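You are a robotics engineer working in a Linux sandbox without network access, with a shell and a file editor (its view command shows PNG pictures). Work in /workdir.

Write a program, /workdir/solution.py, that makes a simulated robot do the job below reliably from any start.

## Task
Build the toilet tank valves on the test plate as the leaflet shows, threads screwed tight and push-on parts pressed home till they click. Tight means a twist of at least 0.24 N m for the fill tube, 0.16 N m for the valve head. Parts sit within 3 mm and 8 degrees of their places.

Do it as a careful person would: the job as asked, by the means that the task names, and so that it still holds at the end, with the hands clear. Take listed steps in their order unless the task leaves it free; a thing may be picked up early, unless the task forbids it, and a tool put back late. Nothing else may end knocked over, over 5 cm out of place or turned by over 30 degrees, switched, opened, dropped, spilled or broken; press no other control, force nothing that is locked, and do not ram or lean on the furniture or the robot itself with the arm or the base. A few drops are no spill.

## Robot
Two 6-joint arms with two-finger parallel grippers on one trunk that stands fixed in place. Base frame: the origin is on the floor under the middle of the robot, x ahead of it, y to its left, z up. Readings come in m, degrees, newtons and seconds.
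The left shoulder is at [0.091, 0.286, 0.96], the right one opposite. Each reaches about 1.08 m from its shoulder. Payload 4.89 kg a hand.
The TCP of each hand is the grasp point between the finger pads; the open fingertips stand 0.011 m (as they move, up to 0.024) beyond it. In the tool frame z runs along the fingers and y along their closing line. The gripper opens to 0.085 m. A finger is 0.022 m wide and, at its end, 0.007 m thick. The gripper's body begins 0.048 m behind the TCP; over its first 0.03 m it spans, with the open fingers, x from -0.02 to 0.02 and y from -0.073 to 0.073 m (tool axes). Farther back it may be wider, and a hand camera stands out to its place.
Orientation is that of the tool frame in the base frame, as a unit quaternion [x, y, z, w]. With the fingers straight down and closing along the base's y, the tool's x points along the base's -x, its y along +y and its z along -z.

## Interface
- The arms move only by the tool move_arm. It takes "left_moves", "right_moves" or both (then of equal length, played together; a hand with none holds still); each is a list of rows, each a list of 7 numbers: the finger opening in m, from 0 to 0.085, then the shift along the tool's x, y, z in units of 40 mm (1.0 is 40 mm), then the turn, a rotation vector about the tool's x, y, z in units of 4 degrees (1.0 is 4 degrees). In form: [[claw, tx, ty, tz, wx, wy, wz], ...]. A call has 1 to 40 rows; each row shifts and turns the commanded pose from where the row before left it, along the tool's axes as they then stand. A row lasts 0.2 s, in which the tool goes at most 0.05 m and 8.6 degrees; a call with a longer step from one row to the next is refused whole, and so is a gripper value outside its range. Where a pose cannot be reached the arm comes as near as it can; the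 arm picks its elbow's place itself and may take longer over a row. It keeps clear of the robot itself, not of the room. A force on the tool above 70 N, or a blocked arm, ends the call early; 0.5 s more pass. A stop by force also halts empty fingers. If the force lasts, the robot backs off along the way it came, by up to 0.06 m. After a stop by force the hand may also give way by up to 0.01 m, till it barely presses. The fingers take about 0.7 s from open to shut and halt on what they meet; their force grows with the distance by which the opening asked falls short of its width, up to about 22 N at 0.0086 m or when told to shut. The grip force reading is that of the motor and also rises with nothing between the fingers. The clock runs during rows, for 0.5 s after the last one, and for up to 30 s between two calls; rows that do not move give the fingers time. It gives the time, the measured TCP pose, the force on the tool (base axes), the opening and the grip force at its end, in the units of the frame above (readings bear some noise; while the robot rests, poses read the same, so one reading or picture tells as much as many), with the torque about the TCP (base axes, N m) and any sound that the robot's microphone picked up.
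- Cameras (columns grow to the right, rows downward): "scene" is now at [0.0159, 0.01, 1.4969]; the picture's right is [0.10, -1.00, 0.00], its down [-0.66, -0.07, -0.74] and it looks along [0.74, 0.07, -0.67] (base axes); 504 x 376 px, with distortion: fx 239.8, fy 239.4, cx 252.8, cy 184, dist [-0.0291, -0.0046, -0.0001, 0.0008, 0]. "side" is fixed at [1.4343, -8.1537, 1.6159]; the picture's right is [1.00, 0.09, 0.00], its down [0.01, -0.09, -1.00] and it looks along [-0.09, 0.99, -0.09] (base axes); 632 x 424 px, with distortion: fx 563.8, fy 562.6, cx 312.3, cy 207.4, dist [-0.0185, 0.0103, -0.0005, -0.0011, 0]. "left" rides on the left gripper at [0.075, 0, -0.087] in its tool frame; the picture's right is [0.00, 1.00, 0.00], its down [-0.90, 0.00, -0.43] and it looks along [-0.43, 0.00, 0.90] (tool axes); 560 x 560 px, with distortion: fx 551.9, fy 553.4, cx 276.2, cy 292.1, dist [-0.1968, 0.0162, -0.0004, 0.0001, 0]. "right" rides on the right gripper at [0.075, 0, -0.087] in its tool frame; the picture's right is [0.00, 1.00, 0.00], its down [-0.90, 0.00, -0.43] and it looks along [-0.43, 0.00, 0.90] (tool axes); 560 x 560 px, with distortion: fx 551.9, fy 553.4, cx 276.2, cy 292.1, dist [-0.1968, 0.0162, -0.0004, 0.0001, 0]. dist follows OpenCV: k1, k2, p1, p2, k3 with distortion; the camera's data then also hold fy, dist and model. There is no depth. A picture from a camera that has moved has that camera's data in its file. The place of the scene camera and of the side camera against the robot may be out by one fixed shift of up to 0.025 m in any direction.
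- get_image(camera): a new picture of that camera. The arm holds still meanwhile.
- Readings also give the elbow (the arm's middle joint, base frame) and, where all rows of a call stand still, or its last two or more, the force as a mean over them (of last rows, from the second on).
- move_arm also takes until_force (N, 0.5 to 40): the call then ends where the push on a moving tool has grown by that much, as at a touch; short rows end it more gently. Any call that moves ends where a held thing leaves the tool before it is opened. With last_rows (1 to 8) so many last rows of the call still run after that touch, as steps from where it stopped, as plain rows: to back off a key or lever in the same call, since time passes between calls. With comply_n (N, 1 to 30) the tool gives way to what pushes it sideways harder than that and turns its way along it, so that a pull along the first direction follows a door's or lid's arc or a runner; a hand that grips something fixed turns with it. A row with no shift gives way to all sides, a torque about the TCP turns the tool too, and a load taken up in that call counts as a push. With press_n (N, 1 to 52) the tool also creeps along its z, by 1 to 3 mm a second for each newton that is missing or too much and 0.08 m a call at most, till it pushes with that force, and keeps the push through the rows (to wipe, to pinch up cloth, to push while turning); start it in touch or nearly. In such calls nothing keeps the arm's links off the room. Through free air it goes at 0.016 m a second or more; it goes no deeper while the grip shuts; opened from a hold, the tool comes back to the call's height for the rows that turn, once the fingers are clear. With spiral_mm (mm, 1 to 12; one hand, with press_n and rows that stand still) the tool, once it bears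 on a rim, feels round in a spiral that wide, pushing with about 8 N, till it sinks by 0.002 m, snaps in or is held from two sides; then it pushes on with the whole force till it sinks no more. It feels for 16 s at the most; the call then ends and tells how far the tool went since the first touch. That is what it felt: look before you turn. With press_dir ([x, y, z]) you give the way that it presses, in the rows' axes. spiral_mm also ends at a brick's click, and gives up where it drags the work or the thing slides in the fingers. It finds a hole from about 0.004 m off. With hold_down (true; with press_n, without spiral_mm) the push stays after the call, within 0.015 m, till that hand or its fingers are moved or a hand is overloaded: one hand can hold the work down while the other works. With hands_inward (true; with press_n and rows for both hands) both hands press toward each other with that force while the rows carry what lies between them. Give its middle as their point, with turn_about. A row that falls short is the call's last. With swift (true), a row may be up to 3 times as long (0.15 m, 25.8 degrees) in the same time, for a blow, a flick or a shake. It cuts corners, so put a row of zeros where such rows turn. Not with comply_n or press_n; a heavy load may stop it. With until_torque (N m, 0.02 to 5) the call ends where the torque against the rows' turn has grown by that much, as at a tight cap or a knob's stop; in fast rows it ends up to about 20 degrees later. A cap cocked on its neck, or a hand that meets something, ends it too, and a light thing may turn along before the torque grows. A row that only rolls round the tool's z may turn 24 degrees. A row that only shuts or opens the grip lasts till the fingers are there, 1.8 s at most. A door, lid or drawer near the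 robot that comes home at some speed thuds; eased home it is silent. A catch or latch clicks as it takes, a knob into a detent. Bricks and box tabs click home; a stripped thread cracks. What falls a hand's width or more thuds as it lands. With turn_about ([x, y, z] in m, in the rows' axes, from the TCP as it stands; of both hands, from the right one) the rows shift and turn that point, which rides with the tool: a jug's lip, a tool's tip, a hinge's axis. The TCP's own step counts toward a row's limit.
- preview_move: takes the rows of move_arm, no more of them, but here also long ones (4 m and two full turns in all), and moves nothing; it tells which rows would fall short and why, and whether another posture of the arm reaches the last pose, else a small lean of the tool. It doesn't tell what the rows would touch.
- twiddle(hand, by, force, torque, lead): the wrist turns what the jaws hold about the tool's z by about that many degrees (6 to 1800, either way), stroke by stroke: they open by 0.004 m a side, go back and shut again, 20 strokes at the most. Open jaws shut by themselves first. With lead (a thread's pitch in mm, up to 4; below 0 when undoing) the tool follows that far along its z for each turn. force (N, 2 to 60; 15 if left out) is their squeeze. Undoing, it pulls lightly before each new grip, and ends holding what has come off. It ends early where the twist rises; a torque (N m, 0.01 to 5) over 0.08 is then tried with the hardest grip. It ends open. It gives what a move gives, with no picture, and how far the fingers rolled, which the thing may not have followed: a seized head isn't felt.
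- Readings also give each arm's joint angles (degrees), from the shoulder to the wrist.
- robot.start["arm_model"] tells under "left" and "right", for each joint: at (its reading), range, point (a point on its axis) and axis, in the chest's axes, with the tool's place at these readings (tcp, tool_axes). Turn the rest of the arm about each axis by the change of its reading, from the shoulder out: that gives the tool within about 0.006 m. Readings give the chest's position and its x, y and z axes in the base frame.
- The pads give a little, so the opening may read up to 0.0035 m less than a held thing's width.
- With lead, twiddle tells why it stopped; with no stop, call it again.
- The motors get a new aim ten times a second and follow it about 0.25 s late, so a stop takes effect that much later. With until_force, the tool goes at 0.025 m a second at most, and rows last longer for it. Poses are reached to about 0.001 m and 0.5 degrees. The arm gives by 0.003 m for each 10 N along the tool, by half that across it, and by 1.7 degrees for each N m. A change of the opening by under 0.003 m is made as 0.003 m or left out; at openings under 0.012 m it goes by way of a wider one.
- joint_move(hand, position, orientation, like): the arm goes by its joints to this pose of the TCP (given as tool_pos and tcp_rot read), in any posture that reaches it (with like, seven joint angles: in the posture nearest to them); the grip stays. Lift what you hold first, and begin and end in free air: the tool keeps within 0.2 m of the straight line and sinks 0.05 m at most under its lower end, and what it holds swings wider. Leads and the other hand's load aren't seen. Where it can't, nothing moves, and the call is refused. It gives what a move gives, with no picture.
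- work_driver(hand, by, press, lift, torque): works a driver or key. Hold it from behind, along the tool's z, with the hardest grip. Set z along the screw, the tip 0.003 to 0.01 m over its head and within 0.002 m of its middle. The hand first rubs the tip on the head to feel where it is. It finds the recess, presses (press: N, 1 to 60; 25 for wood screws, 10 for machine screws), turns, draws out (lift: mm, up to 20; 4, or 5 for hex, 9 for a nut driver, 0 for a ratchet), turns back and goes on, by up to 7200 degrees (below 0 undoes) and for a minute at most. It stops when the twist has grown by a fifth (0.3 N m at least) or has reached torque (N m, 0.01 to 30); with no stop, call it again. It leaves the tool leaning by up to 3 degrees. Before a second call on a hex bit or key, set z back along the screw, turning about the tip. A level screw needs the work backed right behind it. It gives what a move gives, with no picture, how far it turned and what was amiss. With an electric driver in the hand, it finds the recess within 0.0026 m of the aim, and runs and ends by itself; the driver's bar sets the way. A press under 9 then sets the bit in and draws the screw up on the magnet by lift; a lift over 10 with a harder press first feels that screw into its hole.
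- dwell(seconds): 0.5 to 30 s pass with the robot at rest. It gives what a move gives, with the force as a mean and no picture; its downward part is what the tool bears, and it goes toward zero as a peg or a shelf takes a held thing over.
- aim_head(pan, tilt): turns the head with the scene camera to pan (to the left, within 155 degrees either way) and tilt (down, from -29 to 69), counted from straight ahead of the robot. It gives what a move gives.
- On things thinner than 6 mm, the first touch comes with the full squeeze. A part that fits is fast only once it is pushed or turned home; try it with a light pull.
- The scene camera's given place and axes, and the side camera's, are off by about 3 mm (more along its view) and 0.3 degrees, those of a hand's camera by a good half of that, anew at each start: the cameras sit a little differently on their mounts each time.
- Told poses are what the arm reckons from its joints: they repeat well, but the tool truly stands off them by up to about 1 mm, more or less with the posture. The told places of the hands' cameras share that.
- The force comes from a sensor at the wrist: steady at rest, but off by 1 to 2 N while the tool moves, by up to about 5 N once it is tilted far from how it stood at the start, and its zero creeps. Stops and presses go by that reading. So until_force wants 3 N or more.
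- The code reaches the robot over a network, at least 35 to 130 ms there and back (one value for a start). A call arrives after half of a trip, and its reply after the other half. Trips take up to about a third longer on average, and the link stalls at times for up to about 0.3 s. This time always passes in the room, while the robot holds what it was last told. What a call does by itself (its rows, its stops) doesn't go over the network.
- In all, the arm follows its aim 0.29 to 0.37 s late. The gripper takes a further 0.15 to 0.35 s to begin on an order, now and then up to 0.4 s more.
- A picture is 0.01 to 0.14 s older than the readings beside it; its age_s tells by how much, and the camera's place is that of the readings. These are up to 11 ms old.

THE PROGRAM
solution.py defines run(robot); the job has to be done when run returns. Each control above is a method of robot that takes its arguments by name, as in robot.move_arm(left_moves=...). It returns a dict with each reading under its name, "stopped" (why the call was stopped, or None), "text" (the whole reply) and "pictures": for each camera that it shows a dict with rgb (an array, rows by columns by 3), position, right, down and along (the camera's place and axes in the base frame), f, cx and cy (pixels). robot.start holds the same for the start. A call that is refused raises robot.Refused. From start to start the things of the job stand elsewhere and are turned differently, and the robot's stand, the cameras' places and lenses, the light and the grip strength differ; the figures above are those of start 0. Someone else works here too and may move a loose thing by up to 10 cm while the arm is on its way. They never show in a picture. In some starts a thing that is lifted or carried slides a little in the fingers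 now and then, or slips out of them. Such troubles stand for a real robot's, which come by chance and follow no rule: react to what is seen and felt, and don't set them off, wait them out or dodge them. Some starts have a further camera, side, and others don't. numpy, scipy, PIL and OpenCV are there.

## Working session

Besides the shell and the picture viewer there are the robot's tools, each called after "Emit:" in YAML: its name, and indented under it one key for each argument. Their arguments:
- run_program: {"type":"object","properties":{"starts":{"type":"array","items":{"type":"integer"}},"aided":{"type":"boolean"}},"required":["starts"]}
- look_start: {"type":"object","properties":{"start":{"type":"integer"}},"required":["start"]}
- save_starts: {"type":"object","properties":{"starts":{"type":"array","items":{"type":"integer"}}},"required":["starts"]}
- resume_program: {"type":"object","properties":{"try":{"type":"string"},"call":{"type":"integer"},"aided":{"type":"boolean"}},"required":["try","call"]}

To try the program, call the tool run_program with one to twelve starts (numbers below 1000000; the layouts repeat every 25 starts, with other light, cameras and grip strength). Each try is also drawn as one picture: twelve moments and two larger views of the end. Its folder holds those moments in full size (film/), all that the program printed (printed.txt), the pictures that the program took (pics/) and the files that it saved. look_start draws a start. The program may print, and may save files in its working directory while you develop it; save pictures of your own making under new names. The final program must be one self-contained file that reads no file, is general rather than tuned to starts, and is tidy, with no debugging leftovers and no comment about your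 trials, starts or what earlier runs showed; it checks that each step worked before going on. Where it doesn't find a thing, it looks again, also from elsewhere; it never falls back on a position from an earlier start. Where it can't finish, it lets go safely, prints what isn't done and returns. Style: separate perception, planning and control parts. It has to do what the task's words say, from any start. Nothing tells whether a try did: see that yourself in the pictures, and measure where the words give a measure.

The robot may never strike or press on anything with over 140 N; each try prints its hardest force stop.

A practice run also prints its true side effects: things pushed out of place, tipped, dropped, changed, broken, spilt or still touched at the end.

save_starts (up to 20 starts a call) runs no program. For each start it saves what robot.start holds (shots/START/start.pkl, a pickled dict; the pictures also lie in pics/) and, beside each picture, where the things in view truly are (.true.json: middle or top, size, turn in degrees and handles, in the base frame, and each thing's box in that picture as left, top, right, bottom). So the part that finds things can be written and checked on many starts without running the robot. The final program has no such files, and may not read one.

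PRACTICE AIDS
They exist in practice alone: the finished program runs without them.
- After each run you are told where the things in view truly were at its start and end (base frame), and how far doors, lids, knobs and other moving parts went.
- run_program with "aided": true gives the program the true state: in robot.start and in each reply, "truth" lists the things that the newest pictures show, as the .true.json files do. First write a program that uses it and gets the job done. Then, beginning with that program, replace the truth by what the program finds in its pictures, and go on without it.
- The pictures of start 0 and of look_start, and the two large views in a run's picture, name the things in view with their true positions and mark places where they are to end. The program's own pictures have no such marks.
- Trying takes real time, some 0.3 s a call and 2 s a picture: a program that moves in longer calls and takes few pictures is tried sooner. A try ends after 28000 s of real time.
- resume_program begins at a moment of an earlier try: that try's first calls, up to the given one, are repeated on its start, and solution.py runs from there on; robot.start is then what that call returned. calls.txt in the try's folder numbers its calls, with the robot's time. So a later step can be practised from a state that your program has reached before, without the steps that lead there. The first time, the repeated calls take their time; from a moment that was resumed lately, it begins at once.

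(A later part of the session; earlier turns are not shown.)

```bash
cd /workdir; cat src/00_head.py src/10_things.py
```

```text
"""Builds the toilet tank valves on the test plate, in the order of the leaflet.

The file has five parts: the things (sizes of the parts and fixtures), perception
(finding them in the hand cameras' pictures), planning (grasps and paths), control
(moves and skills of a hand) and the job itself.
Lengths are in m, angles in degrees, places in the robot's base frame.
"""
import re
from collections import Counter
from contextlib import suppress
from dataclasses import dataclass, field
from functools import cached_property, lru_cache
from itertools import chain

import cv2
import numpy as np
from scipy.sparse import csgraph, csr_matrix
from scipy.spatial import KDTree
from scipy.spatial.transform import Rotation

UP = np.array([0.0, 0.0, 1.0])
SIDES = ("left", "right")


class Trouble(Exception):
    """A step did not go as planned; the message says how."""


class Missing(Trouble):
    """A part is nowhere to be seen."""


class OutOfReach(Trouble):
    """No hand can get to where it would have to be."""


def unit(v):
    return v / np.maximum(np.linalg.norm(v, axis=-1, keepdims=True), 1e-12)


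def level(heading):
    """Horizontal unit vector(s) of a heading."""
    a = np.radians(heading)
    return np.stack([np.cos(a), np.sin(a), np.zeros_like(a)], -1)


def tilted(tilt, step):
    """Unit vectors all round at a tilt from upright, about a step apart."""
    sine, cosine = np.sin(np.radians(tilt)), np.cos(np.radians(tilt))
    return level(np.linspace(0, 360, max(round(360 * sine / step), 1), endpoint=False)) * sine + UP * cosine


def heading_of(v):
    return np.degrees(np.arctan2(v[..., 1], v[..., 0]))


def rotation(vector):
    return Rotation.from_rotvec(vector).as_matrix()


def turn_between(a, b):
    """The smallest rotation that takes direction a to direction b."""
    normal = np.cross(a, b + (1e-9, 2e-9, 3e-9))
    return rotation(unit(normal) * np.arctan2(np.linalg.norm(normal), a @ b))


def angle_between(a, b):
    return float(np.degrees(np.arctan2(np.linalg.norm(np.cross(a, b)), a @ b)))


@dataclass
class Pose:
    """Where a round part is: the middle of its underside, and its axis."""
    base: np.ndarray
    axis: np.ndarray = field(default_factory=UP.copy)

    @property
    def way(self):
        return "upright" if self.axis[2] > 0.7 else "inverted" if self.axis[2] < -0.7 else "lying"

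    def at(self, height):
        return self.base + height * self.axis

    def matches(self, other, within):
        return np.linalg.norm(self.base - other.base) < within and angle_between(self.axis, other.axis) < 15

    def raised(self, by):
        return Pose(self.base + by * UP, self.axis)


@dataclass
class Frame:
    """A place with axes (the columns of a rotation matrix): a tool pose or a fixture."""
    origin: np.ndarray
    axes: np.ndarray

    def outer(self, points):
        return self.origin + np.asarray(points) @ self.axes.T

    def inner(self, points):
        return (np.asarray(points) - self.origin) @ self.axes

    def carry(self, pose):
        return Pose(self.outer(pose.base), self.axes @ pose.axis)

    def relate(self, pose):
        return Pose(self.inner(pose.base), pose.axis @ self.axes)

    def compose(self, other):
        return Frame(self.outer(other.origin), self.axes @ other.axes)

    def shifted(self, by):
        return Frame(self.origin + by, self.axes)

    def matches(self, other):
        return np.linalg.norm(self.origin - other.origin) < 0.04 and self.axes[:, 0] @ other.axes[:, 0] > 0.98


def fixture(origin, heading):
    return Frame(np.array(origin, float), rotation(np.radians(heading) * UP))


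# ======================================================================================
# The things
# ======================================================================================

class Solid:
    """A body of revolution: the corners (radius, height, in mm) of half its cross-section.

    They run from the underside outwards, up the outside and back over the top.
    `marks` are further circles that show on it.
    """

    def __init__(self, *corners, marks=()):
        self.corners = np.array(corners, float) / 1000
        self.marks = np.array(marks, float).reshape(-1, 2) / 1000
        self.radius, self.height = self.corners.max(0)
        self.reach = np.hypot(self.radius, self.height / 2)     # from its middle to its farthest point
        self.sides = np.roll(self.corners, -1, 0) - self.corners
        self.normals = unit(self.sides[:, ::-1] * (1, -1))
        self.sections = [(max(r, r + dr), h, h + dh) for (r, h), (dr, dh) in zip(self.corners, self.sides) if dh > 0]
        self.tops = [(r, h) for (r, h), (dr, dh) in zip(self.corners, self.sides) if dh == 0 and dr < -0.0045]

    def clearance(self, tilt):
        """How high its middle is over what it rests on, with its axis tilted that far from upright."""
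        tilt = np.radians(tilt)
        return ((self.corners - (0, self.height / 2)) @ [np.sin(tilt), -np.cos(tilt)]).max(0)

    def tilt(self, way):
        """The tilt of its axis as it rests in a way."""
        level_tilts = np.arange(82, 98, 0.25)
        return {"upright": 0.0, "inverted": 180.0, "lying": level_tilts[self.clearance(level_tilts).argmin()]}[way]

    def engulfs(self, points, depth):
        """Which points (in a frame at its base, z along its axis) lie that deep inside its outer walls."""
        out, up = np.hypot(points[:, 0], points[:, 1]), points[:, 2]
        return np.any([(out < radius - depth) & (up > max(low, depth)) & (up < min(high, self.height - depth))
                       for radius, low, high in self.sections], 0)


@dataclass(frozen=True, eq=False)
class Part:
    """A round part, and how it is fitted. Heights of the fit count from the plate's top."""
    name: str
    colour: str
    solid: Solid
    width: float            # diameter where the fingers take it
    band: tuple             # heights between which they take it
    station: str
    entry: float            # height of its underside where it first meets its seat
    home: float             # height of its underside when it is fitted
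    sunk: float = 0.0       # how much of it is then out of the fingers' reach
    leeway: float = 0.005   # if it stops higher than this over where it should, it has landed on a rim
    laid_out: str = "upright"   # how it rests at first
    soft: bool = False
    reversible: bool = False    # it is the same either way up
    racked: bool = False    # it waits on a peg of the rack
    clicks: bool = False    # it is pushed on till it clicks
    twist: float = 0.0      # torque (N m) to screw it tight with; 0 if it has no thread

    @property
    def height(self):
        return self.solid.height

    @property
    def radius(self):
        return self.solid.radius

    @property
    def slender(self):
        return self.height > 5 * self.radius

    def middle(self, pose):
        return pose.at(self.height / 2)

    def apart(self, pose, other):
        return np.linalg.norm(self.middle(pose) - self.middle(other))

    def surface(self, pose):
        """Points that outline it at a pose."""
        ring = level(np.arange(0.0, 360, 45)) @ turn_between(UP, pose.axis).T
        return np.concatenate([pose.at(height) + radius * ring for radius, low, high in self.solid.sections
                               for height in np.linspace(low, high, 2 + int((high - low) / 0.025))])

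    def top(self, pose):
        """How high it reaches at a pose."""
        return max(pose.base[2], pose.at(self.height)[2]) + self.radius * np.hypot(*pose.axis[:2])


GASKET = Part("shank gasket", "black",
              Solid((11.8, 0), (21, 0), (21, 7), (19.3, 9.3), (11.8, 9.3)),
              0.041, (0, 0.010), "fill", 0.030, 0.0, soft=True)
FILL_TUBE = Part("fill tube", "grey",
                 Solid((11, 0), (18, 0), (18, 12), (13.5, 12), (13.5, 123), (9.8, 123), (9.8, 135), (7, 135),
                       (7, 20), (11, 20)),
                 0.027, (0.075, 0.100), "fill", 0.030, 0.010, laid_out="lying", twist=0.36)
FLOAT = Part("float cup", "blue",
             Solid((14.1, 0), (27, 0), (28.9, 2), (28.9, 42.6), (26, 48), (14.1, 48)),
             0.056, (0.030, 0.036), "fill", 0.145, 0.022)
HEAD = Part("valve head", "white",
            Solid((11, 0), (22.3, 0), (22.3, 13.6), (19.9, 15), (19.9, 22.5), (19.2, 23.9), (13, 23.9), (13, 21),
                  (0, 21), (0, 12), (11, 12)),
            0.044, (0.001, 0.016), "fill", 0.145, 0.133, leeway=0.003, twist=0.25)
VALVE_SEAL = Part("valve seal", "green",
                  Solid((0, 0), (11.8, 0), (11.8, 10.7), (8.7, 12), (0, 12)),
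                  0.024, (0, 0.012), "fill", 0.159, 0.155, sunk=0.002, soft=True, reversible=True)
CAP = Part("valve cap", "orange",
           Solid((20, 0), (23.8, 0), (23.8, 16.5), (19, 21), (10, 23), (0, 23), (0, 18), (20, 18)),
           0.046, (0.001, 0.018), "fill", 0.167, 0.150, leeway=0.004, clicks=True)
FLUSH_SEAL = Part("flush seal", "red",
                  Solid((18.7, 0), (30, 0), (30, 8.5), (18.7, 8.5)),
                  0.058, (0, 0.010), "flush", 0.020, 0.006, sunk=0.0015, soft=True, reversible=True)
POST = Part("guide post", "black",
            Solid((5, 0), (11.8, 0), (11.8, 8.4), (6.6, 17), (6.6, 113.4), (4.1, 113.4), (4.1, 124.5), (0, 124.5),
                  (0, 12), (5, 12)),
            0.014, (0.075, 0.095), "flush", 0.020, 0.006, racked=True, clicks=True)
CANISTER = Part("flush canister", "white",
                Solid((7.5, 0), (27, 0), (28.2, 1), (28.2, 83), (26, 85.2), (7.5, 85.2),
                      marks=((28.4, 55.5), (28.4, 61))),
                0.055, (0.060, 0.070), "flush", 0.131, 0.016)
KNOB = Part("stop knob", "yellow",
            Solid((5, 0), (13.9, 0), (13.9, 14), (11.6, 16.4), (5, 18), (0, 18), (0, 12), (5, 12)),
            0.028, (0.001, 0.014), "flush", 0.131, 0.119, clicks=True)
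OVERFLOW = Part("overflow tube", "cream",
                Solid((11.3, 0), (13.7, 0), (13.7, 120), (11.3, 120)),
                0.027, (0.085, 0.105), "overflow", 0.022, 0.006, reversible=True, racked=True, clicks=True)
LEAFLET_ORDER = (GASKET, FILL_TUBE, FLOAT, HEAD, VALVE_SEAL, CAP, FLUSH_SEAL, POST, CANISTER, KNOB, OVERFLOW)

# The plate's frame lies in the middle of its top; x points away from its labels, y towards "fill".
PLATE_HALF = (0.053, 0.143)
PLATE_HEIGHT = 0.026
FLANGE_HALF = (0.038, 0.162)
STATION_Y = {"fill": 0.095, "flush": -0.015, "overflow": -0.100}
STATION_SOLID = {"fill": Solid((0, 0), (10.9, 0), (10.9, 27.7), (0, 27.7)),
                 "flush": Solid((0, 0), (35.8, 0), (35.8, 8), (30.7, 8), (30.7, 6), (4.3, 6), (4.3, 18.8), (0, 18.8)),
                 "overflow": Solid((0, 0), (17.7, 0), (17.7, 5), (10.2, 5), (10.2, 19.6), (0, 19.6))}
# The bench that the plate is screwed to, in the plate's frame, and how far an arm may go beside it.
BENCH_X = (-0.25, 0.52)
REACH_X = 0.36              # no hand gets farther back on the bench
BENCH_Y = (-0.63, 0.60)     # where a part can stand, clear of the edges
WALL_Y = 0.715
# The rack's frame lies under the guide post, on the bench; its pegs stand along y.
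RACK_HALF = (0.030, 0.105)
RACK_HEIGHT = 0.008
PEG_Y = (-0.070, 0.0, 0.070)
PEG = Solid((0, 0), (11, 0), (11, 10), (0, 10))
# The leaflet's frame lies in the middle of its lower edge; it leans back along x.
LEAFLET_SIZE = (0.425, 0.300)
LEAFLET_LEAN = 23.0
# The hand, in the tool's frame.
PAD_HALF = 0.011            # half the width of a finger
CAMERA_AT = np.array([0.075, 0.0, -0.087])
CAMERA_PITCH = 25.5         # the hand camera looks this much towards the fingers
WIDEST = 0.085


def fingertip(opening):
    """How far the fingertips stand beyond the TCP; they swing on an arc as they open."""
    return np.sqrt(0.057 ** 2 - (opening / 2 - 0.0055) ** 2) - 0.0326


@dataclass
class World:
    """What is known of the bench."""
    plate: Frame
    rack: Frame = None
    leaflet: Frame = None
    poses: dict = field(default_factory=dict)       # part -> Pose, for all that are not in a hand
    fitted: list = field(default_factory=list)
    fallen: set = field(default_factory=set)        # parts that may have come to rest any way up
    calibrated: bool = False                        # till then the plate's frame is only a rough one
    surveyed: bool = False                          # till then anything may stand on the bench

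    @property
    def bench_z(self):
        return self.plate.origin[2] - PLATE_HEIGHT

    def station(self, name, height=0.0):
        return Pose(self.plate.outer([0, STATION_Y[name], height]))

    def place_of(self, part):
        return self.station(part.station, part.home)

    def beside_plate(self, points):
        """How far points lie outside the plate's outline; below 0 over it."""
        return (abs(self.plate.inner(points)[:, :2]) - PLATE_HALF).max(1)

    def on_seat(self, part, pose):
        """Whether a part at a pose is over its station."""
        return pose.way == "upright" and np.linalg.norm((pose.base - self.place_of(part).base)[:2]) < 0.008

    def entered(self, part, pose):
        """Whether a part at a pose has gone onto its seat, and does not just rest on the rim."""
        x, y, z = pose.base - self.station(part.station, part.entry).base
        return angle_between(pose.axis, UP) < 5 and np.hypot(x, y) < 0.003 and z < -0.002
```

```bash
cd /workdir; sed -n 1,400p src/20_perception.py
```

```text
# ======================================================================================
# Perception
# ======================================================================================

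# Ranges of hue (degrees), saturation and brightness; the last says whether the bench's teal is ruled out.
COLOURS = {"red": ((-10, 12), (0.45, 1), (0.10, 1), False),
           "orange": ((16, 50), (0.45, 1), (0.12, 1), False),
           "yellow": ((40, 64), (0.35, 1), (0.12, 1), False),
           "green": ((100, 135), (0.40, 1), (0.06, 1), False),
           "blue": ((208, 232), (0.35, 1), (0.08, 1), False),
           "cream": ((25, 75), (0.10, 0.50), (0.25, 1), False),
           "white": ((-180, 180), (0, 0.22), (0.42, 1), True),
           "grey": ((-180, 180), (0, 0.30), (0.12, 0.90), True),
           "black": ((-180, 180), (0, 1), (0, 0.55), True),
           "not teal": ((-180, 180), (0, 1), (0, 1), True)}
# Scores of a sighting (0 to 1), from which on ...
HUNCH = 0.20                # it is worth a closer look,
FAINT = 0.30                # it bears out that a part is still in its place,
SEEN = 0.42                 # it will do if no better one turns up,
GOOD = 0.52                 # it will do for a part that rests as expected,
CLEAR = 0.65                # it will do for any part,
CERTAIN = 0.80              # there is no need to look for a better fit.
# How far a fit expects a part to be off sideways, in height, and in tilt (radians).
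STANDING = (0.005, 1e-6, 1e-6)
LEANING = (0.005, 0.002, 0.05)
SEATED = (0.001, 0.004, 0.01)
ASKEW = (0.005, 0.008, 0.25)


@dataclass
class Sighting:
    pose: Pose
    score: float


class View:
    """A picture of a hand camera, with the fingers masked out.

    `mount` is the camera's true place in the frame of its told place.
    """

    def __init__(self, picture, tool, opening, mount=None):
        u, _, vt = np.linalg.svd(np.array([picture[key] for key in ("right", "down", "along")], float).T)
        self.told = Frame(np.array(picture["position"], float), u @ vt)
        self.focal = np.array([picture["f"], picture.get("fy", picture["f"])])
        self.centre = np.array([picture["cx"], picture["cy"]])
        self.distortion = np.array(picture.get("dist", np.zeros(5)), float)
        self.rgb = np.asarray(picture["rgb"])
        self.picture, self.tool, self.opening, self.mount = picture, tool, opening, mount
        self.camera = self.told if mount is None else self.told.compose(mount)
        self._reduced, self._tints = {}, {}

    def reduced(self, distance):
        """This view with pixels of about a millimetre at a distance."""
        steps = max(round(2 * np.log2(0.0009 * self.focal[0] / distance)), 0)
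        if steps and steps not in self._reduced:
            rgb = cv2.resize(self.rgb, None, fx=0.5 ** (steps / 2), fy=0.5 ** (steps / 2), interpolation=cv2.INTER_AREA)
            (f, fy), (cx, cy) = self.focal * 0.5 ** (steps / 2), (self.centre + 0.5) * 0.5 ** (steps / 2) - 0.5
            self._reduced[steps] = View(dict(self.picture, rgb=rgb, f=f, fy=fy, cx=cx, cy=cy),
                                        self.tool, self.opening, self.mount)
        return self._reduced.get(steps, self)

    def project(self, points, camera=None):
        """Pixels of points, as complex numbers; far off the picture for what the lens can't show."""
        local = (camera or self.camera).inner(points)
        depth = np.maximum(local[..., 2], 1e-4)
        x, y = local[..., 0] / depth, local[..., 1] / depth
        k1, k2, p1, p2, k3 = self.distortion
        rr = x * x + y * y
        stretch = 1 + rr * (k1 + rr * (k2 + rr * k3))
        u = (x * stretch + 2 * p1 * x * y + p2 * (rr + 2 * x * x)) * self.focal[0] + self.centre[0]
        v = (y * stretch + 2 * p2 * x * y + p1 * (rr + 2 * y * y)) * self.focal[1] + self.centre[1]
        return np.where(rr < 1.2, u + 1j * v, -1e3)

    def read(self, image, pixels):
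        """An image's values at the nearest pixels."""
        rows, columns = image.shape[:2]
        return image[np.clip(pixels.imag + 0.5, 0, rows - 1).astype(int),
                     np.clip(pixels.real + 0.5, 0, columns - 1).astype(int)]

    @cached_property
    def free(self):
        """Where neither the picture's border nor a finger is."""
        mask = np.zeros(self.rgb.shape[:2], np.uint8)
        mask[3:-3, 3:-3] = 1
        end = fingertip(self.opening)
        for sign in (-1, 1):
            for half, out, back in ((0.012, (-0.001, 0.009), (-0.001, 0.04)), (0.009, (0, 0.016), (0.004, 0.04)),
                                    (0.015, (0.004, 0.04), (0.027, 0.05)), (0.020, (0.004, 0.06), (0.04, 0.06))):
                x, y, z = np.meshgrid((-half, half), sign * (self.opening / 2 + np.linspace(*out, 4)),
                                      end - np.linspace(*back, 4))
                pixels = self.project(self.tool.outer(np.stack([x, y, z], -1).reshape(-1, 3)))
                corners = np.array([(p.real, p.imag) for p in pixels if p != -1e3], np.int32)
                if len(corners):
                    cv2.fillConvexPoly(mask, cv2.convexHull(corners), 0)
        return mask.astype(bool)

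    def sees(self, points):
        return self.read(self.free, self.project(points))

    @cached_property
    def rays(self):
        """Lines of sight through every third free pixel."""
        pixels = 3.0 * np.argwhere(self.free[::3, ::3])[:, None, ::-1]
        lens = np.array([[self.focal[0], 0, self.centre[0]], [0, self.focal[1], self.centre[1]], [0, 0, 1]])
        flat = cv2.undistortPoints(pixels, lens, self.distortion)[:, 0]
        return unit(np.pad(flat, ((0, 0), (0, 1)), constant_values=1) @ self.camera.axes.T)

    def ground(self, height):
        """The points at a height that the rays meet."""
        rays = self.rays[self.rays[:, 2] < -0.3]
        return self.camera.origin + rays * (height - self.camera.origin[2]) / rays[:, 2:]

    def tint(self, colour):
        """For each pixel, how well it matches a colour (0 to 1)."""
        if colour not in self._tints:
            rgb = cv2.blur(self.rgb.astype(np.float32), (3, 3)) / 255
            hue, saturation, brightness = cv2.split(cv2.cvtColor(rgb, cv2.COLOR_RGB2HSV))
            hues, saturations, brightnesses, not_teal = COLOURS[colour]
            hue = (hue - np.mean(hues) + 180) % 360 + np.mean(hues) - 180
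            match = np.float32(1)
            for image, (low, high), fade in ((hue, hues, 10), (saturation, saturations, 0.15),
                                             (brightness, brightnesses, 0.15)):
                match = match * np.clip(1 + np.minimum(image - low, high - image) / fade, 0, 1)
            if not_teal:
                teal = (rgb[..., 1] - rgb[..., 0]) / (rgb[..., 1] + 0.06)
                match = match * np.clip((0.17 - teal) / 0.08, 0, 1)
            if colour == "black":       # it looks grey only in full sun, so the darker the likelier
                match = match * np.interp(brightness, (0.14, 0.26), (1, 0.62))
            self._tints = {colour: match * self.free}
        return self._tints[colour]

    @cached_property
    def tones(self):
        """The smoothed picture on a nearly logarithmic scale, on which shade does not weaken edges."""
        return np.log(cv2.GaussianBlur(self.rgb.astype(np.float32), (0, 0), 1.0) + 24)

    @cached_property
    def edges(self):
        """For each pixel the direction across the nearest edge, doubled, and up to 1 long."""
        across, down = (cv2.Sobel(self.tones, -1, *order, scale=1 / 8) for order in ((1, 0), (0, 1)))
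        cosine, sine, power = (cv2.GaussianBlur(image.sum(-1), (0, 0), 1.3) for image in
                               (across ** 2 - down ** 2, 2 * across * down, across ** 2 + down ** 2))
        return (cosine + 1j * sine) / (power + 0.03 ** 2) * self.free

    @cached_property
    def printed(self):
        """For each pixel, how much it looks like paper with thin dark lines on it (0 to 1)."""
        ink = cv2.morphologyEx(self.tones.mean(-1), cv2.MORPH_BLACKHAT, np.ones((5, 5)))
        paper = cv2.morphologyEx(self.tint("not teal"), cv2.MORPH_OPEN, np.ones((5, 5)))
        return np.clip(cv2.blur(np.clip(ink / 0.1, 0, 1) * paper, (17, 17)) / 0.1, 0, 1) * paper

    def nearest_edges(self, pixels, normals, reach):
        """How far along its normal each pixel lies from the likeliest edge, and how clear that is (0 to 1)."""
        steps = np.arange(-np.ceil(2 * reach) - 3, np.ceil(2 * reach) + 4) / 2
        spots = pixels[:, None] + normals[:, None] * steps
        tones = sum(cv2.remap(self.tones, (spots + aside * normals[:, None]).real.astype(np.float32),
                              (spots + aside * normals[:, None]).imag.astype(np.float32), cv2.INTER_LINEAR)
                    for aside in (-1.5j, 0, 1.5j)) / 3
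        slope = np.linalg.norm(tones[:, 2:] - tones[:, :-2], axis=-1)
        slope = (slope[:, :-2] + 2 * slope[:, 1:-1] + slope[:, 2:]) / 4
        before, here, after, steps = slope[:, :-2], slope[:, 1:-1], slope[:, 2:], steps[3:-3]
        agreement = (self.read(self.edges, spots[:, 3:-3]) * np.conj(normals[:, None]) ** 2).real
        clarity = np.clip(1.5 * agreement, 0, 1) * (here > before) * (here >= after)
        pick = (np.arange(len(pixels)), (clarity * np.sqrt(here) * np.exp(-(steps / reach) ** 2)).argmax(1))
        bend = np.minimum(before[pick] + after[pick] - 2 * here[pick], -1e-9)
        return steps[pick[1]] + np.clip((before[pick] - after[pick]) / (4 * bend), -0.5, 0.5), clarity[pick]


@lru_cache(maxsize=None)
def cross_section(solid):
    """The inside of a solid, by height and radius in tenths of a millimetre."""
    image = np.zeros((int(solid.height * 1e4) + 5, int(solid.radius * 1e4) + 5), np.uint8)
    cv2.fillPoly(image, [np.round(solid.corners * 1e4).astype(np.int32) + (0, 2)], 1)
    return cv2.erode(image, np.ones((5, 5), np.uint8)).astype(bool)


def hidden(solid, points, eye):
    """Which points the solid hides from an eye, all in a frame at its base with z along its axis."""
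    rays = unit(eye - points)
    span = np.minimum(2.1 * solid.radius / np.maximum(np.hypot(rays[:, 0], rays[:, 1]), 1e-6),
                      solid.height / np.maximum(abs(rays[:, 2]), 1e-6))
    middle = np.maximum(((solid.height / 2 * UP - points) * rays).sum(-1) - span, 0)
    way = points[:, None] + rays[:, None] * (middle[:, None] + span[:, None] * np.linspace(0, 1.42, 40) ** 2)[..., None]
    image = cross_section(solid)
    rows = np.clip(way[..., 2] * 1e4 + 2.5, 0, image.shape[0] - 1).astype(int)
    columns = np.minimum(np.hypot(way[..., 0], way[..., 1]) * 1e4 + 0.5, image.shape[1] - 1).astype(int)
    return image[rows, columns].any(1)


def outline(solid, out, up):
    """The edges that an eye at (out, 0, up) sees on a solid: points, their tangents, and points of its skin."""
    points, tangents, skin = [], [], []
    circles = list(zip(solid.corners, np.roll(solid.normals, 1, 0), solid.normals))
    for (r, h), first, second in circles + [(mark, None, None) for mark in solid.marks]:
        spokes = level(np.linspace(0, 360, int(r / 0.0004), endpoint=False))
        sight = np.stack([out * spokes[:, 0] - r, np.full(len(spokes), up - h)], -1)
        if first is None:
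            shown = sight[:, 0] > 0.2 * out
        else:
            bend = first[0] * second[1] - first[1] * second[0]
            shown = (bend > 0) & (((sight @ first > 0) != (sight @ second > 0)) | (sight @ first > 0) & (bend > 0.9))
        points.append(r * spokes[shown] + h * UP)
        tangents.append(np.cross(UP, spokes[shown]))
    for (r, h), side, (outward, upward) in zip(solid.corners, solid.sides, solid.normals):
        length = np.linalg.norm(side)
        count = int(length / 0.003)
        rings = np.array([r, h]) + side * (np.arange(count)[:, None] + 0.5) / max(count, 1)
        grazing = (outward * r - upward * (up - h)) / max(outward * out, 1e-9)
        if outward > 0 and abs(grazing) < 1:
            for spoke in level(np.degrees(np.arccos(grazing)) * np.array([-1, 1])):
                points.append(rings[:, :1] * spoke + rings[:, 1:] * UP)
                tangents.append(np.tile((side[0] * spoke + side[1] * UP) / length, (len(rings), 1)))
        for radius, height in rings[len(rings) % 3 // 2::3] if outward >= 0 else ():
            spokes = level(np.linspace(0, 360, 1 + int(radius / 0.001), endpoint=False))
            facing = outward * (out * spokes[:, 0] - radius) + upward * (up - height)
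            skin.append(radius * spokes[facing > 0.3 * np.hypot(out, up - height)] + height * UP)
    points, tangents, skin = (np.concatenate(rows) for rows in (points, tangents, skin))
    eye = np.array([out, 0.0, up])
    shown = ~hidden(solid, points, eye)
    return points[shown], tangents[shown], skin[~hidden(solid, skin, eye)]


def facing_axes(axes, towards):
    """Frames' axes with z along the given ones and x pointing as nearly as can be in a direction."""
    y = unit(np.cross(axes, towards + (1e-7, 2e-7, 0)))
    return np.stack([np.cross(y, axes), y, axes], -1)


def seen_outline(view, solid, pose, camera=None):
    """The outline of a solid at a pose in a view, in the base frame."""
    eye = (camera or view.camera).origin
    frame = Frame(pose.base, facing_axes(pose.axis, eye - pose.base))
    points, tangents, skin = outline(solid, *frame.inner(eye)[::2])
    return frame.outer(points), tangents @ frame.axes.T, frame.outer(skin)


def align(scene, spread, reaches=(0.003, 0.002, 0.001, 0.0006, 0.0006), cover=()):
    """Fits outlines to pictures; gives the best parameters and the share of the outlines that then lie on edges.

    scene(parameters) lists (view, camera, solid, pose). The parameters start at 0 and are expected within
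    `spread` of it. Edges are sought within `reaches`, a step each. `cover` lists (solid, pose) in the way.
    """
    spread = np.asarray(spread, float)
    values, support = np.zeros(len(spread)), 0.0
    for reach in reaches:
        nudged = [scene(values + 1e-3 * spread * (np.arange(len(spread)) == i)) for i in range(len(spread))]
        slopes, misses, weights, hits, directions = [], [], [], [], []
        for k, (view, camera, solid, pose) in enumerate(scene(values)):
            points, tangents, _ = seen_outline(view, solid, pose, camera)
            pixels = view.project(points, camera)
            shown = view.read(view.free, pixels) & ~covered(points, camera.origin, cover)
            if shown.sum() < 6:
                continue
            points, pixels = points[shown], pixels[shown]
            along = view.project(points + 1e-4 * tangents[shown], camera) - pixels
            normals = 1j * along / np.maximum(abs(along), 1e-9)
            scale = view.focal[0] / np.linalg.norm(pose.at(solid.height / 2) - camera.origin)
            miss, clarity = view.nearest_edges(pixels, normals, max(reach * scale, 1.5))
            moved = []
            for _, other_camera, _, other in (items[k] for items in nudged):
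                shifted = other.base + (points - pose.base) @ turn_between(pose.axis, other.axis).T
                moved.append(((view.project(shifted, other_camera) - pixels) * np.conj(normals)).real / 1e-3)
            slopes.append(np.array(moved).T / scale)
            misses.append(miss / scale)
            weights.append(clarity)
            hits.append(clarity * (abs(miss) < max(0.0006 * scale, 1.3)))
            directions.append(normals)
        if not slopes:
            return values, 0.0
        slopes, misses, weights = (np.concatenate(rows) for rows in (slopes, misses, weights))
        support = np.average(np.concatenate(hits), weights=np.concatenate([rarity(rows) for rows in directions]))
        step = np.zeros(len(spread))
        for tolerance in (reach, reach / 2, reach / 3, reach / 3):
            trust = weights / (1 + ((misses - slopes @ step) / tolerance) ** 2) / 0.0012 ** 2
            step = np.linalg.solve(slopes.T @ (slopes * trust[:, None]) + np.eye(len(spread)),
                                   slopes.T @ (trust * misses) - values / spread)
        values = values + step * spread
    return values, support


def rarity(normals):
    """Weights that count the edges of a crowded direction for less, so that one straight line proves little."""
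    spokes = np.exp(1j * np.radians(np.arange(0, 180, 10)))
    likeness = (normals[:, None] * np.conj(spokes)).real ** 16
    return ((likeness @ likeness.mean(0)) / likeness.sum(1) + 1e-6) ** -0.5


def covered(points, eye, cover):
    """Which points lie behind any of the (solid, pose) in `cover`."""
    behind, rays = np.zeros(len(points), bool), unit(points - eye)
    for solid, pose in cover:
        near = np.linalg.norm(np.cross(rays, pose.at(solid.height / 2) - eye), axis=1) < solid.reach
        if near.any():
            frame = Frame(pose.base, facing_axes(pose.axis, eye - pose.base))
            behind[near] |= hidden(solid, frame.inner(points[near]), frame.inner(eye))
    return behind


@lru_cache(maxsize=None)
def template(solid, angle, distance):
    """The outline of a solid from a rounded angle off its axis (tens of degrees) and distance (log scale)."""
    angle, distance = np.radians(np.clip(10 * angle, 3, 177)), np.exp(distance / 2)
    return outline(solid, distance * np.sin(angle), solid.height / 2 + distance * np.cos(angle))


def rate(view, solid, colour, middles, axes, edge_count, skin_count):
    """Rough scores for many poses of a solid at once, from that many points of its edges and of its skin."""
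    def some(rows, count):
        return rows[((np.arange(count) + 0.5) * len(rows) / count).astype(int)]

    sights = view.camera.origin - middles
    frames, distances = facing_axes(axes, sights), np.linalg.norm(sights, axis=1)
    angles = np.degrees(np.arccos(np.clip((sights * axes).sum(1) / distances, -1, 1)))
    keys = np.round(angles / 10) + 1j * np.round(2 * np.log(distances))
    scores = np.ones(len(middles))
    for key in np.unique(keys):
        points, tangents, skin = template(solid, key.real, key.imag)
        like = keys == key

        def pixels(local):
            return view.project(middles[like, None] + (local - solid.height / 2 * UP) @ frames[like].swapaxes(1, 2))

        if edge_count:
            at = pixels(some(points, edge_count))
            along = pixels(some(points + 1e-4 * tangents, edge_count)) - at
            scores[like] *= -(view.read(view.edges, at) * np.conj(along) / (along + 1e-12)).real.mean(1)
        if colour is not None and len(skin):
            scores[like] *= view.read(view.tint(colour), pixels(some(skin, skin_count))).mean(1)
    return scores


def likeliest(view, solid, colour, middles, axes, count):
    """The best few of many poses, each well apart from the others; the field is narrowed in rounds."""
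    for edge_count, skin_count, keep in ((0, 3, 1.0), (8, 3, 3000), (60, 20, 3000)):
        scores = np.concatenate([rate(view, solid, colour, middles[i:i + 50000], axes[i:i + 50000], edge_count,
                                      skin_count) for i in range(0, len(middles) + 1, 50000)])
        order = np.argsort(-scores)[:keep] if edge_count else np.flatnonzero(scores > 0.4)
        middles, axes, scores = middles[order], axes[order], scores[order]
    found = []
    while len(found) < count and len(scores) and scores[0] > 0.12:
        found.append(Sighting(Pose(middles[0] - solid.height / 2 * axes[0], axes[0]), scores[0]))
        apart = (np.linalg.norm(middles - middles[0], axis=1) > 0.012) | (axes @ axes[0] < 0.9)
        middles, axes, scores = middles[apart], axes[apart], scores[apart]
    return found


def refine(part, pose, views, cover=(), freedom=None):
    """A part's pose, fitted to views, with its score; by default the part rests on what it stands or lies on."""
    sideways, vertical, tilt = freedom or (STANDING if abs(pose.axis[2]) > 0.999 else LEANING)
    middle, hinges = part.middle(pose), facing_axes(pose.axis, UP)[:, :2]

    def posed(values):
        axis = rotation(hinges @ values[3:]) @ pose.axis
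        return Pose(middle + values[:3] - part.height / 2 * axis, axis)

    values, support = align(lambda values: [(view, view.camera, part.solid, posed(values)) for view in views],
                            (sideways, sideways, vertical, tilt, tilt), cover=cover)
    return Sighting(posed(values), support * coloured(part, posed(values), views, cover))


def coloured(part, pose, views, cover=()):
    """The share of a part's skin that has its colour in views; small if little of it is in sight."""
    matches, total = [np.zeros(0)], 0
    for view in views:
        skin = seen_outline(view, part.solid, pose)[2]
        shown = skin[view.sees(skin) & ~covered(skin, view.camera.origin, cover)]
        matches.append(view.read(view.tint(part.colour), view.project(shown)))
        total = max(total, len(skin))
    matches = np.concatenate(matches)
    return min(matches.sum() / max(0.8 * len(matches), 0.4 * total, 1), 1.0)


def glimpses(part, view, floor, tilt, inside):
    """Rough sightings of a part that rests on a level at a tilt; `inside` tells which places may be."""
    height, long = floor + part.solid.clearance(tilt), part.height > 2 * part.radius
    axes = tilted(tilt, 4 if long else 12)
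    if view.camera.origin[2] < height + 0.05:
        return []
    small = view.reduced((view.camera.origin[2] - height) / max(-view.camera.axes[2, 2], 0.5))
    middles = small.ground(height)
    if long and len(axes) > 1:
        middles = middles[small.read(small.tint(part.colour), small.project(middles)) > 0.5]
    middles = middles[inside(middles)]
    edge_on = abs(unit(middles - view.camera.origin) @ axes.T) < 0.35
    where, how = np.nonzero(~(edge_on & (part.height < 1.4 * part.radius)))     # a disc would then match any stripe
    return likeliest(small, part.solid, part.colour, middles[where], axes[how], 2)


def find_plate(view):
    """The plate's frame and its score: first its big round seat, at any height, then the other stations."""
    seat, best = STATION_SOLID["flush"], (None, 0.0)
    rough = []
    for depth in 0.18 * 1.08 ** np.arange(18):
        small = view.reduced(depth)
        middles = small.ground(view.camera.origin[2] - depth)
        rough += likeliest(small, seat, None, middles, np.tile(UP, (len(middles), 1)), 2)
    for sighting in sorted(rough, key=lambda sighting: -sighting.score)[:5]:
        values, _ = align(lambda values: [(view, view.camera, seat, Pose(sighting.pose.base + values))], [0.02] * 3)
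        centre, headings = sighting.pose.base + values, np.arange(0.0, 360, 1.5)
```

```bash
cd /workdir; sed -n 400,700p src/20_perception.py
```

```text
        centre, headings = sighting.pose.base + values, np.arange(0.0, 360, 1.5)
        along, upright = level(headings + 90), np.tile(UP, (len(headings), 1))
        scores = sum(rate(view.reduced(0.25), solid, None,
                          centre + solid.height / 2 * UP + along * (STATION_Y[name] - STATION_Y["flush"]),
                          upright, 50, 0) for name, solid in STATION_SOLID.items())
        heading = headings[scores.argmax()]
        plate = fixture(centre - STATION_Y["flush"] * level(heading + 90), heading)
        values, _ = align(lambda values: stations_in([view], moved_plate(plate, values)), [0.01] * 3 + [0.05])
        plate = moved_plate(plate, values)
        supports = sorted(align(lambda _: [item], [1e-6], (0.001,))[1] for item in stations_in([view], plate))
        best = max(best, (plate, supports[1] * plated(view, plate)), key=lambda choice: choice[1])
    return best


def plated(view, plate):
    """How far the place of a plate's top is without the bench's colour (0 to 1)."""
    x, y = np.meshgrid(np.linspace(-0.85, 0.85, 7) * PLATE_HALF[0], np.linspace(-0.9, 0.9, 15) * PLATE_HALF[1])
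    points = plate.outer(np.stack([x.ravel(), y.ravel(), np.zeros(x.size)], -1))
    return min(view.read(view.tint("not teal"), view.project(points)).sum() / (0.8 * view.sees(points).sum() + 1), 1)


def moved_plate(plate, values):
    return Frame(plate.origin + values[:3], rotation(values[3] * UP) @ plate.axes)


def stations_in(views, plate, mount=None):
    return [(view, view.camera if mount is None else view.told.compose(mount), solid, World(plate).station(name))
            for view in views for name, solid in STATION_SOLID.items()]


def calibrate(views, plate):
    """From one camera's views of the bare plate: the plate's frame, that camera's mount, and how well they fit."""
    def mount(values):
        return Frame(values[4:7], rotation(values[7:]))

    values, support = align(lambda values: stations_in(views, moved_plate(plate, values), mount(values)),
                            [0.005] * 3 + [0.03] + [0.002] * 3 + [0.004] * 3,
                            (0.006, 0.004, 0.003, 0.002, 0.001, 0.0006, 0.0006))
    return moved_plate(plate, values), mount(values), support


def leaflet_face(frames, across, up):
    """Points of the leaflet's face, for rows of its frame's origin and heading."""
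    lean = np.radians(LEAFLET_LEAN)
    back = level(frames[:, 3]) * np.sin(lean) + UP * np.cos(lean)
    return frames[:, None, :3] + across[:, None] * level(frames[:, 3] + 90)[:, None] + up[:, None] * back[:, None]


def find_leaflet(views, plate):
    """The leaflet's frame, if it is seen: its borders are edges with paper inside them and the bench outside."""
    half = LEAFLET_SIZE[0] / 2
    border = np.concatenate([np.linspace(-half, half, 14)[1:-1], np.repeat([-half, half], 3)
                             + 1j * np.tile([0.02, 0.05, 0.08], 2)])
    inwards = np.concatenate([np.full(12, 1j), np.repeat([1, -1], 3)])

    def scores(places):
        frames = np.column_stack([plate.outer(places[:, :3]), places[:, 3] + heading_of(plate.axes[:, 0])])
        total = 0
        for view in (view.reduced(0.15) for view in views):
            on, inside, outside, along, face = (
                view.project(leaflet_face(frames, spots.real, spots.imag))
                for spots in (border + by * inwards for by in (0, 0.01, -0.01, 1e-4j, 0.05)))
            edge = -(view.read(view.edges, on) * np.conj(along - on) / (along - on + 1e-12)).real
            merit = 0.5 * edge + view.read(view.printed, inside) - view.read(view.printed, outside) - 0.25
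            total = total + ((merit * view.read(view.free, inside) * view.read(view.free, outside)).sum(1)
                             + view.read(view.printed - 0.7 * view.free, face).sum(1))
        return total

    def grid(*ranges):
        return np.stack(np.meshgrid(*ranges), -1).reshape(-1, 4)

    places = grid(np.arange(0.10, 0.45, 0.012), np.arange(-0.5, 0.5, 0.016), -PLATE_HEIGHT, np.arange(-24, 25, 4))
    places = places[np.argsort(-np.concatenate([scores(some) for some in np.array_split(places, 8)]))[:20]]
    places = (places[:, None] + grid((-0.006, 0, 0.006), (-0.008, 0, 0.008), 0, (-2, 0, 2))).reshape(-1, 4)
    rated = scores(places)
    best = places[rated.argmax()]
    return fixture(plate.outer(best[:3]), best[3] + heading_of(plate.axes[:, 0])) if rated.max() > 4 else None


def behind_leaflet(points, eye, leaflet):
    """Which points the leaflet hides from an eye."""
    if leaflet is None:
        return np.zeros(len(points), bool)
    face = leaflet.compose(Frame(np.zeros(3), rotation([0, np.radians(LEAFLET_LEAN), 0])))
    points, eye = face.inner(points), face.inner(eye)
    on = eye + (points - eye) * (eye[0] / (eye[0] - points[:, :1] - 1e-9))
    return (points[:, 0] > 0.003) & (abs(on[:, 1]) < LEAFLET_SIZE[0] / 2 + 0.01) & (on[:, 2] < LEAFLET_SIZE[1])


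def others(world, part):
    """All round things on the bench but one part, as (solid, pose)."""
    return ([(other.solid, pose) for other, pose in world.poses.items() if other is not part]
            + [(solid, world.station(name)) for name, solid in STATION_SOLID.items()])


def showing(views, part, pose, count=3):
    """The few views that show the most of a part at a pose."""
    def size(view):
        skin = seen_outline(view, part.solid, pose)[2]
        share = view.sees(skin).mean() if len(skin) else 0.0
        return (share > 0.45) * share / np.linalg.norm(pose.base - view.camera.origin)

    sizes = np.array([size(view) for view in views])
    return [views[i] for i in np.argsort(-sizes)[:count] if sizes[i] > 0]


def judge(part, pose, views, world, freedom=None):
    """A sighting near a pose, with the other things in the way; it counts for less where it would overlap them."""
    cover = others(world, part)
    sighting = refine(part, pose, views, cover, freedom)
    points = part.surface(sighting.pose)
    if not world.on_seat(part, sighting.pose) and (
            any(behind_leaflet(points, view.camera.origin, world.leaflet).mean() > 0.3 for view in views)
            or any(solid.engulfs((points - at.base) @ turn_between(UP, at.axis), 0.004).any() for solid, at in cover)):
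        sighting.score *= 0.5
    return sighting


def ranked(part, poses, views, world, freedom=None):
    """Sightings near the first few poses, best first, each from the views that show it."""
    return best_first(judge(part, pose, showing(views, part, pose), world, freedom)
                      for pose in poses[:6]) or [Sighting(None, 0.0)]


def levels(world):
    """What a part may rest on, bench and plate first: heights, each with a test of which points lie over it."""
    def over_bench(points):
        x, y, _ = world.plate.inner(points).T
        return (x > BENCH_X[0]) & (x < REACH_X) & (y > BENCH_Y[0]) & (y < BENCH_Y[1]) & (world.beside_plate(points) > 0)

    def over_disc(centre, radius):
        return lambda points: np.linalg.norm((points - centre)[:, :2], axis=1) < radius

    built = [(solid, world.station(name)) for name, solid in STATION_SOLID.items()]
    built += [(part.solid, world.place_of(part)) for part in world.fitted]
    tops = [(pose.at(height)[2], over_disc(pose.base, radius))
            for solid, pose in built for radius, height in solid.tops]
    return [(world.bench_z, over_bench), (world.plate.origin[2], lambda points: world.beside_plate(points) < 0), *tops]


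def search(part, view, world, anyhow=False):
    """Where in a view a loose part may be, best first: as it is laid out, or `anyhow`, as it may have fallen."""
    def propped(points):
        """Where it may come to rest aslant: against something, or anywhere if it is a small knob or cap."""
        gaps_to = [np.linalg.norm(points - pose.at(solid.height / 2), axis=1) - solid.reach
                   for solid, pose in others(world, part)]
        stubby = part.height < 0.03 and not part.soft
        return stubby | (np.min([world.beside_plate(points), *gaps_to], 0) < part.solid.reach)

    def resting(tilts, floors, leaning=False):
        rough = [sighting for tilt in tilts for floor, over in floors for sighting in glimpses(
            part, view, floor, tilt, lambda points: (over(points) & (not leaning or propped(points))
                                                     & ~behind_leaflet(points, view.camera.origin, world.leaflet)))]
        return [judge(part, sighting.pose, [view], world, ASKEW if leaning else None)
                for sighting in best_first(rough)[:8]]

    floors = levels(world)
    found = resting([part.solid.tilt(part.laid_out)], [(world.bench_z + RACK_HEIGHT * part.racked, floors[0][1])])
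    if anyhow:
        ways = ("upright", "lying") if part.reversible else ("upright", "lying", "inverted")
        found += resting(map(part.solid.tilt, ways), floors)
        if not any(sighting.score > CERTAIN for sighting in found):
            tilts = (66, 78, 102, 114) if part.slender else (22, 45, 68, 112, 135, 158)
            found += resting([tilt for tilt in tilts if tilt < 90 or not part.reversible], floors[:2], leaning=True)
    return best_first(found)


def best_first(sightings):
    """Sightings by their scores, without those that repeat a better one."""
    kept = []
    for sighting in sorted(sightings, key=lambda sighting: -sighting.score):
        if not any(sighting.pose.matches(other.pose, 0.002) for other in kept):
            kept.append(sighting)
    return kept


def poses_of(sightings):
    return [sighting.pose for sighting in sightings]


def chart(views, world):
    """Enters the parts that views show into the world, and gives likely poses of the other ones."""
    candidates = {part: best_first(sighting for view in views for sighting in search(part, view, world))
                  for part in LEAFLET_ORDER}
    hunches = {}
    for part in sorted(candidates, key=lambda part: -max((seen.score for seen in candidates[part]), default=0)):
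        found = ranked(part, poses_of(candidates[part]), views, world)
        if found[0].score > GOOD:
            world.poses[part] = found[0].pose
        else:
            hunches[part] = [sighting.pose for sighting in found if sighting.score > HUNCH]
    for part, partner in ((POST, OVERFLOW), (OVERFLOW, POST)):
        if part in hunches and partner in world.poses:      # the two stand on neighbouring pegs
            hunches[part][:0] = [Pose(world.poses[partner].base + y * world.plate.axes[:, 1]) for y in PEG_Y[::2]]
    return hunches


def find_rack(world):
    """The rack's frame, from the two parts that stand on its pegs."""
    if POST in world.poses and OVERFLOW in world.poses:
        post, along = world.poses[POST].base, world.poses[POST].base - world.poses[OVERFLOW].base
        if abs(np.linalg.norm(along) + PEG_Y[0]) < 0.01:
            return fixture((*post[:2], world.bench_z), heading_of(along) - 90)
    return None


def locate(part, guess, views, world):
    """The best sighting of a loose part in close views: at a guessed pose, or wherever the last view shows it."""
    fallen = part in world.fallen
    best = max(ranked(part, [guess] + poses_of(search(part, views[-1], world, fallen)), views, world),
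               key=lambda sighting: sighting.score + 0.15 * sighting.pose.matches(guess, 0.006))
    if fallen and not part.reversible:
        best = ranked(part, [best.pose, Pose(best.pose.at(part.height), -best.pose.axis)], views, world)[0]
    if len(views) > 1 and (fallen or best.score < CLEAR):
        askew = ranked(part, [best.pose], views, world, ASKEW)[0]
        if askew.score > best.score + 0.08:
            best = askew
    return best


def notice(view, world):
    """Corrects the places of the loose parts that a view clearly shows to have been moved."""
    for part, pose in list(world.poses.items()):
        if part in world.fitted or part in world.fallen:
            continue
        sighting = ranked(part, [pose], [view], world)[0]
        if sighting.score < CLEAR:
            sighting = next((other for other in search(part, view, world)[:1] if other.score > sighting.score + 0.2),
                            sighting)
        if sighting.score > CLEAR and 0.003 < part.apart(sighting.pose, pose) < 0.2:
            world.poses[part] = sighting.pose


def seated_pose(part, views, world):
    """The pose of a part on its station, at whatever height it has come to rest, with its score."""
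    place = world.place_of(part)
    best = Sighting(place, 0.0)
    for rise in np.arange(0, part.entry - part.home + 0.003, 0.004):
        sighting = refine(part, place.raised(rise), views, others(world, part), SEATED)
        if sighting.score > best.score + 0.05:
            best = sighting
        if best.score > CERTAIN:
            break
    return best


def held_pose(part, hold, view):
    """A held part's pose in the tool's frame, with its score: near the one it had, or slid from there."""
    tool, pivot = view.tool, np.array([0, 0, fingertip(view.opening) - 0.006])

    def fit(slide, tilt, slack):
        def posed(values):
            turn = rotation([0, values[3] + tilt, 0])
            return Pose(pivot + turn @ (hold.base + slide - pivot) + values[:3], turn @ hold.axis)

        def camera(values):
            """A squashed part looks as a round one would through a camera that is stretched."""
            squash = tool.axes @ np.diag(1 + values[4] + np.array([values[5], values[6], 0])) @ tool.axes.T
            middle = tool.outer(posed(values).at(part.height / 2))
            return Frame(middle + np.linalg.solve(squash, view.camera.origin - middle), squash @ view.camera.axes)

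        give = 0.03 if part.soft else 1e-6
        values, support = align(lambda values: [(view, camera(values), part.solid, tool.carry(posed(values)))],
                                (0.001, 0.001, slack, 0.015, 0.015, give, give), (0.003, 0.002, 0.001, 0.0006, 0.0004))
        return Sighting(posed(values * (1, 0.3, 1, 1, 1, 1, 1)), support)

    best = fit(0, 0, 0.001)
    if best.score < CLEAR or np.linalg.norm(best.pose.base - hold.base) > 0.002:
        tilts = (0, 0.08, -0.08, 0.16, -0.16) if best.score < SEEN else (0,)
        slid = max((fit(slide * UP, tilt, 0.005) for slide in (0, 0.005, -0.005, 0.01, -0.01) for tilt in tilts),
                   key=lambda sighting: sighting.score - 8 * np.linalg.norm(sighting.pose.base - hold.base))
        if slid.score > best.score - 0.05 and np.linalg.norm(slid.pose.base - hold.base) > 0.0025:
            best = slid
    down = hold.axis * -np.sign(tool.carry(hold).axis[2])
    sunk = [(slide * down, tilt) for slide in np.arange(0.01, min(part.height / 2, 0.031), 0.005)
            for tilt in np.linspace(-0.32, 0.32, 2 * round(part.height / 0.015) + 1)]
    swung = [(0, tilt) for tilt in np.arange(-1.2, 1.21, 0.08)]
    for starts, enough in ((sunk, CLEAR), (swung, SEEN)):
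        if starts and best.score < enough:
            other = max((fit(slide, tilt, 0.005) for slide, tilt in starts), key=lambda sighting: sighting.score)
            if other.score > max(best.score, SEEN) + 0.1:
                best = other
    return best
```

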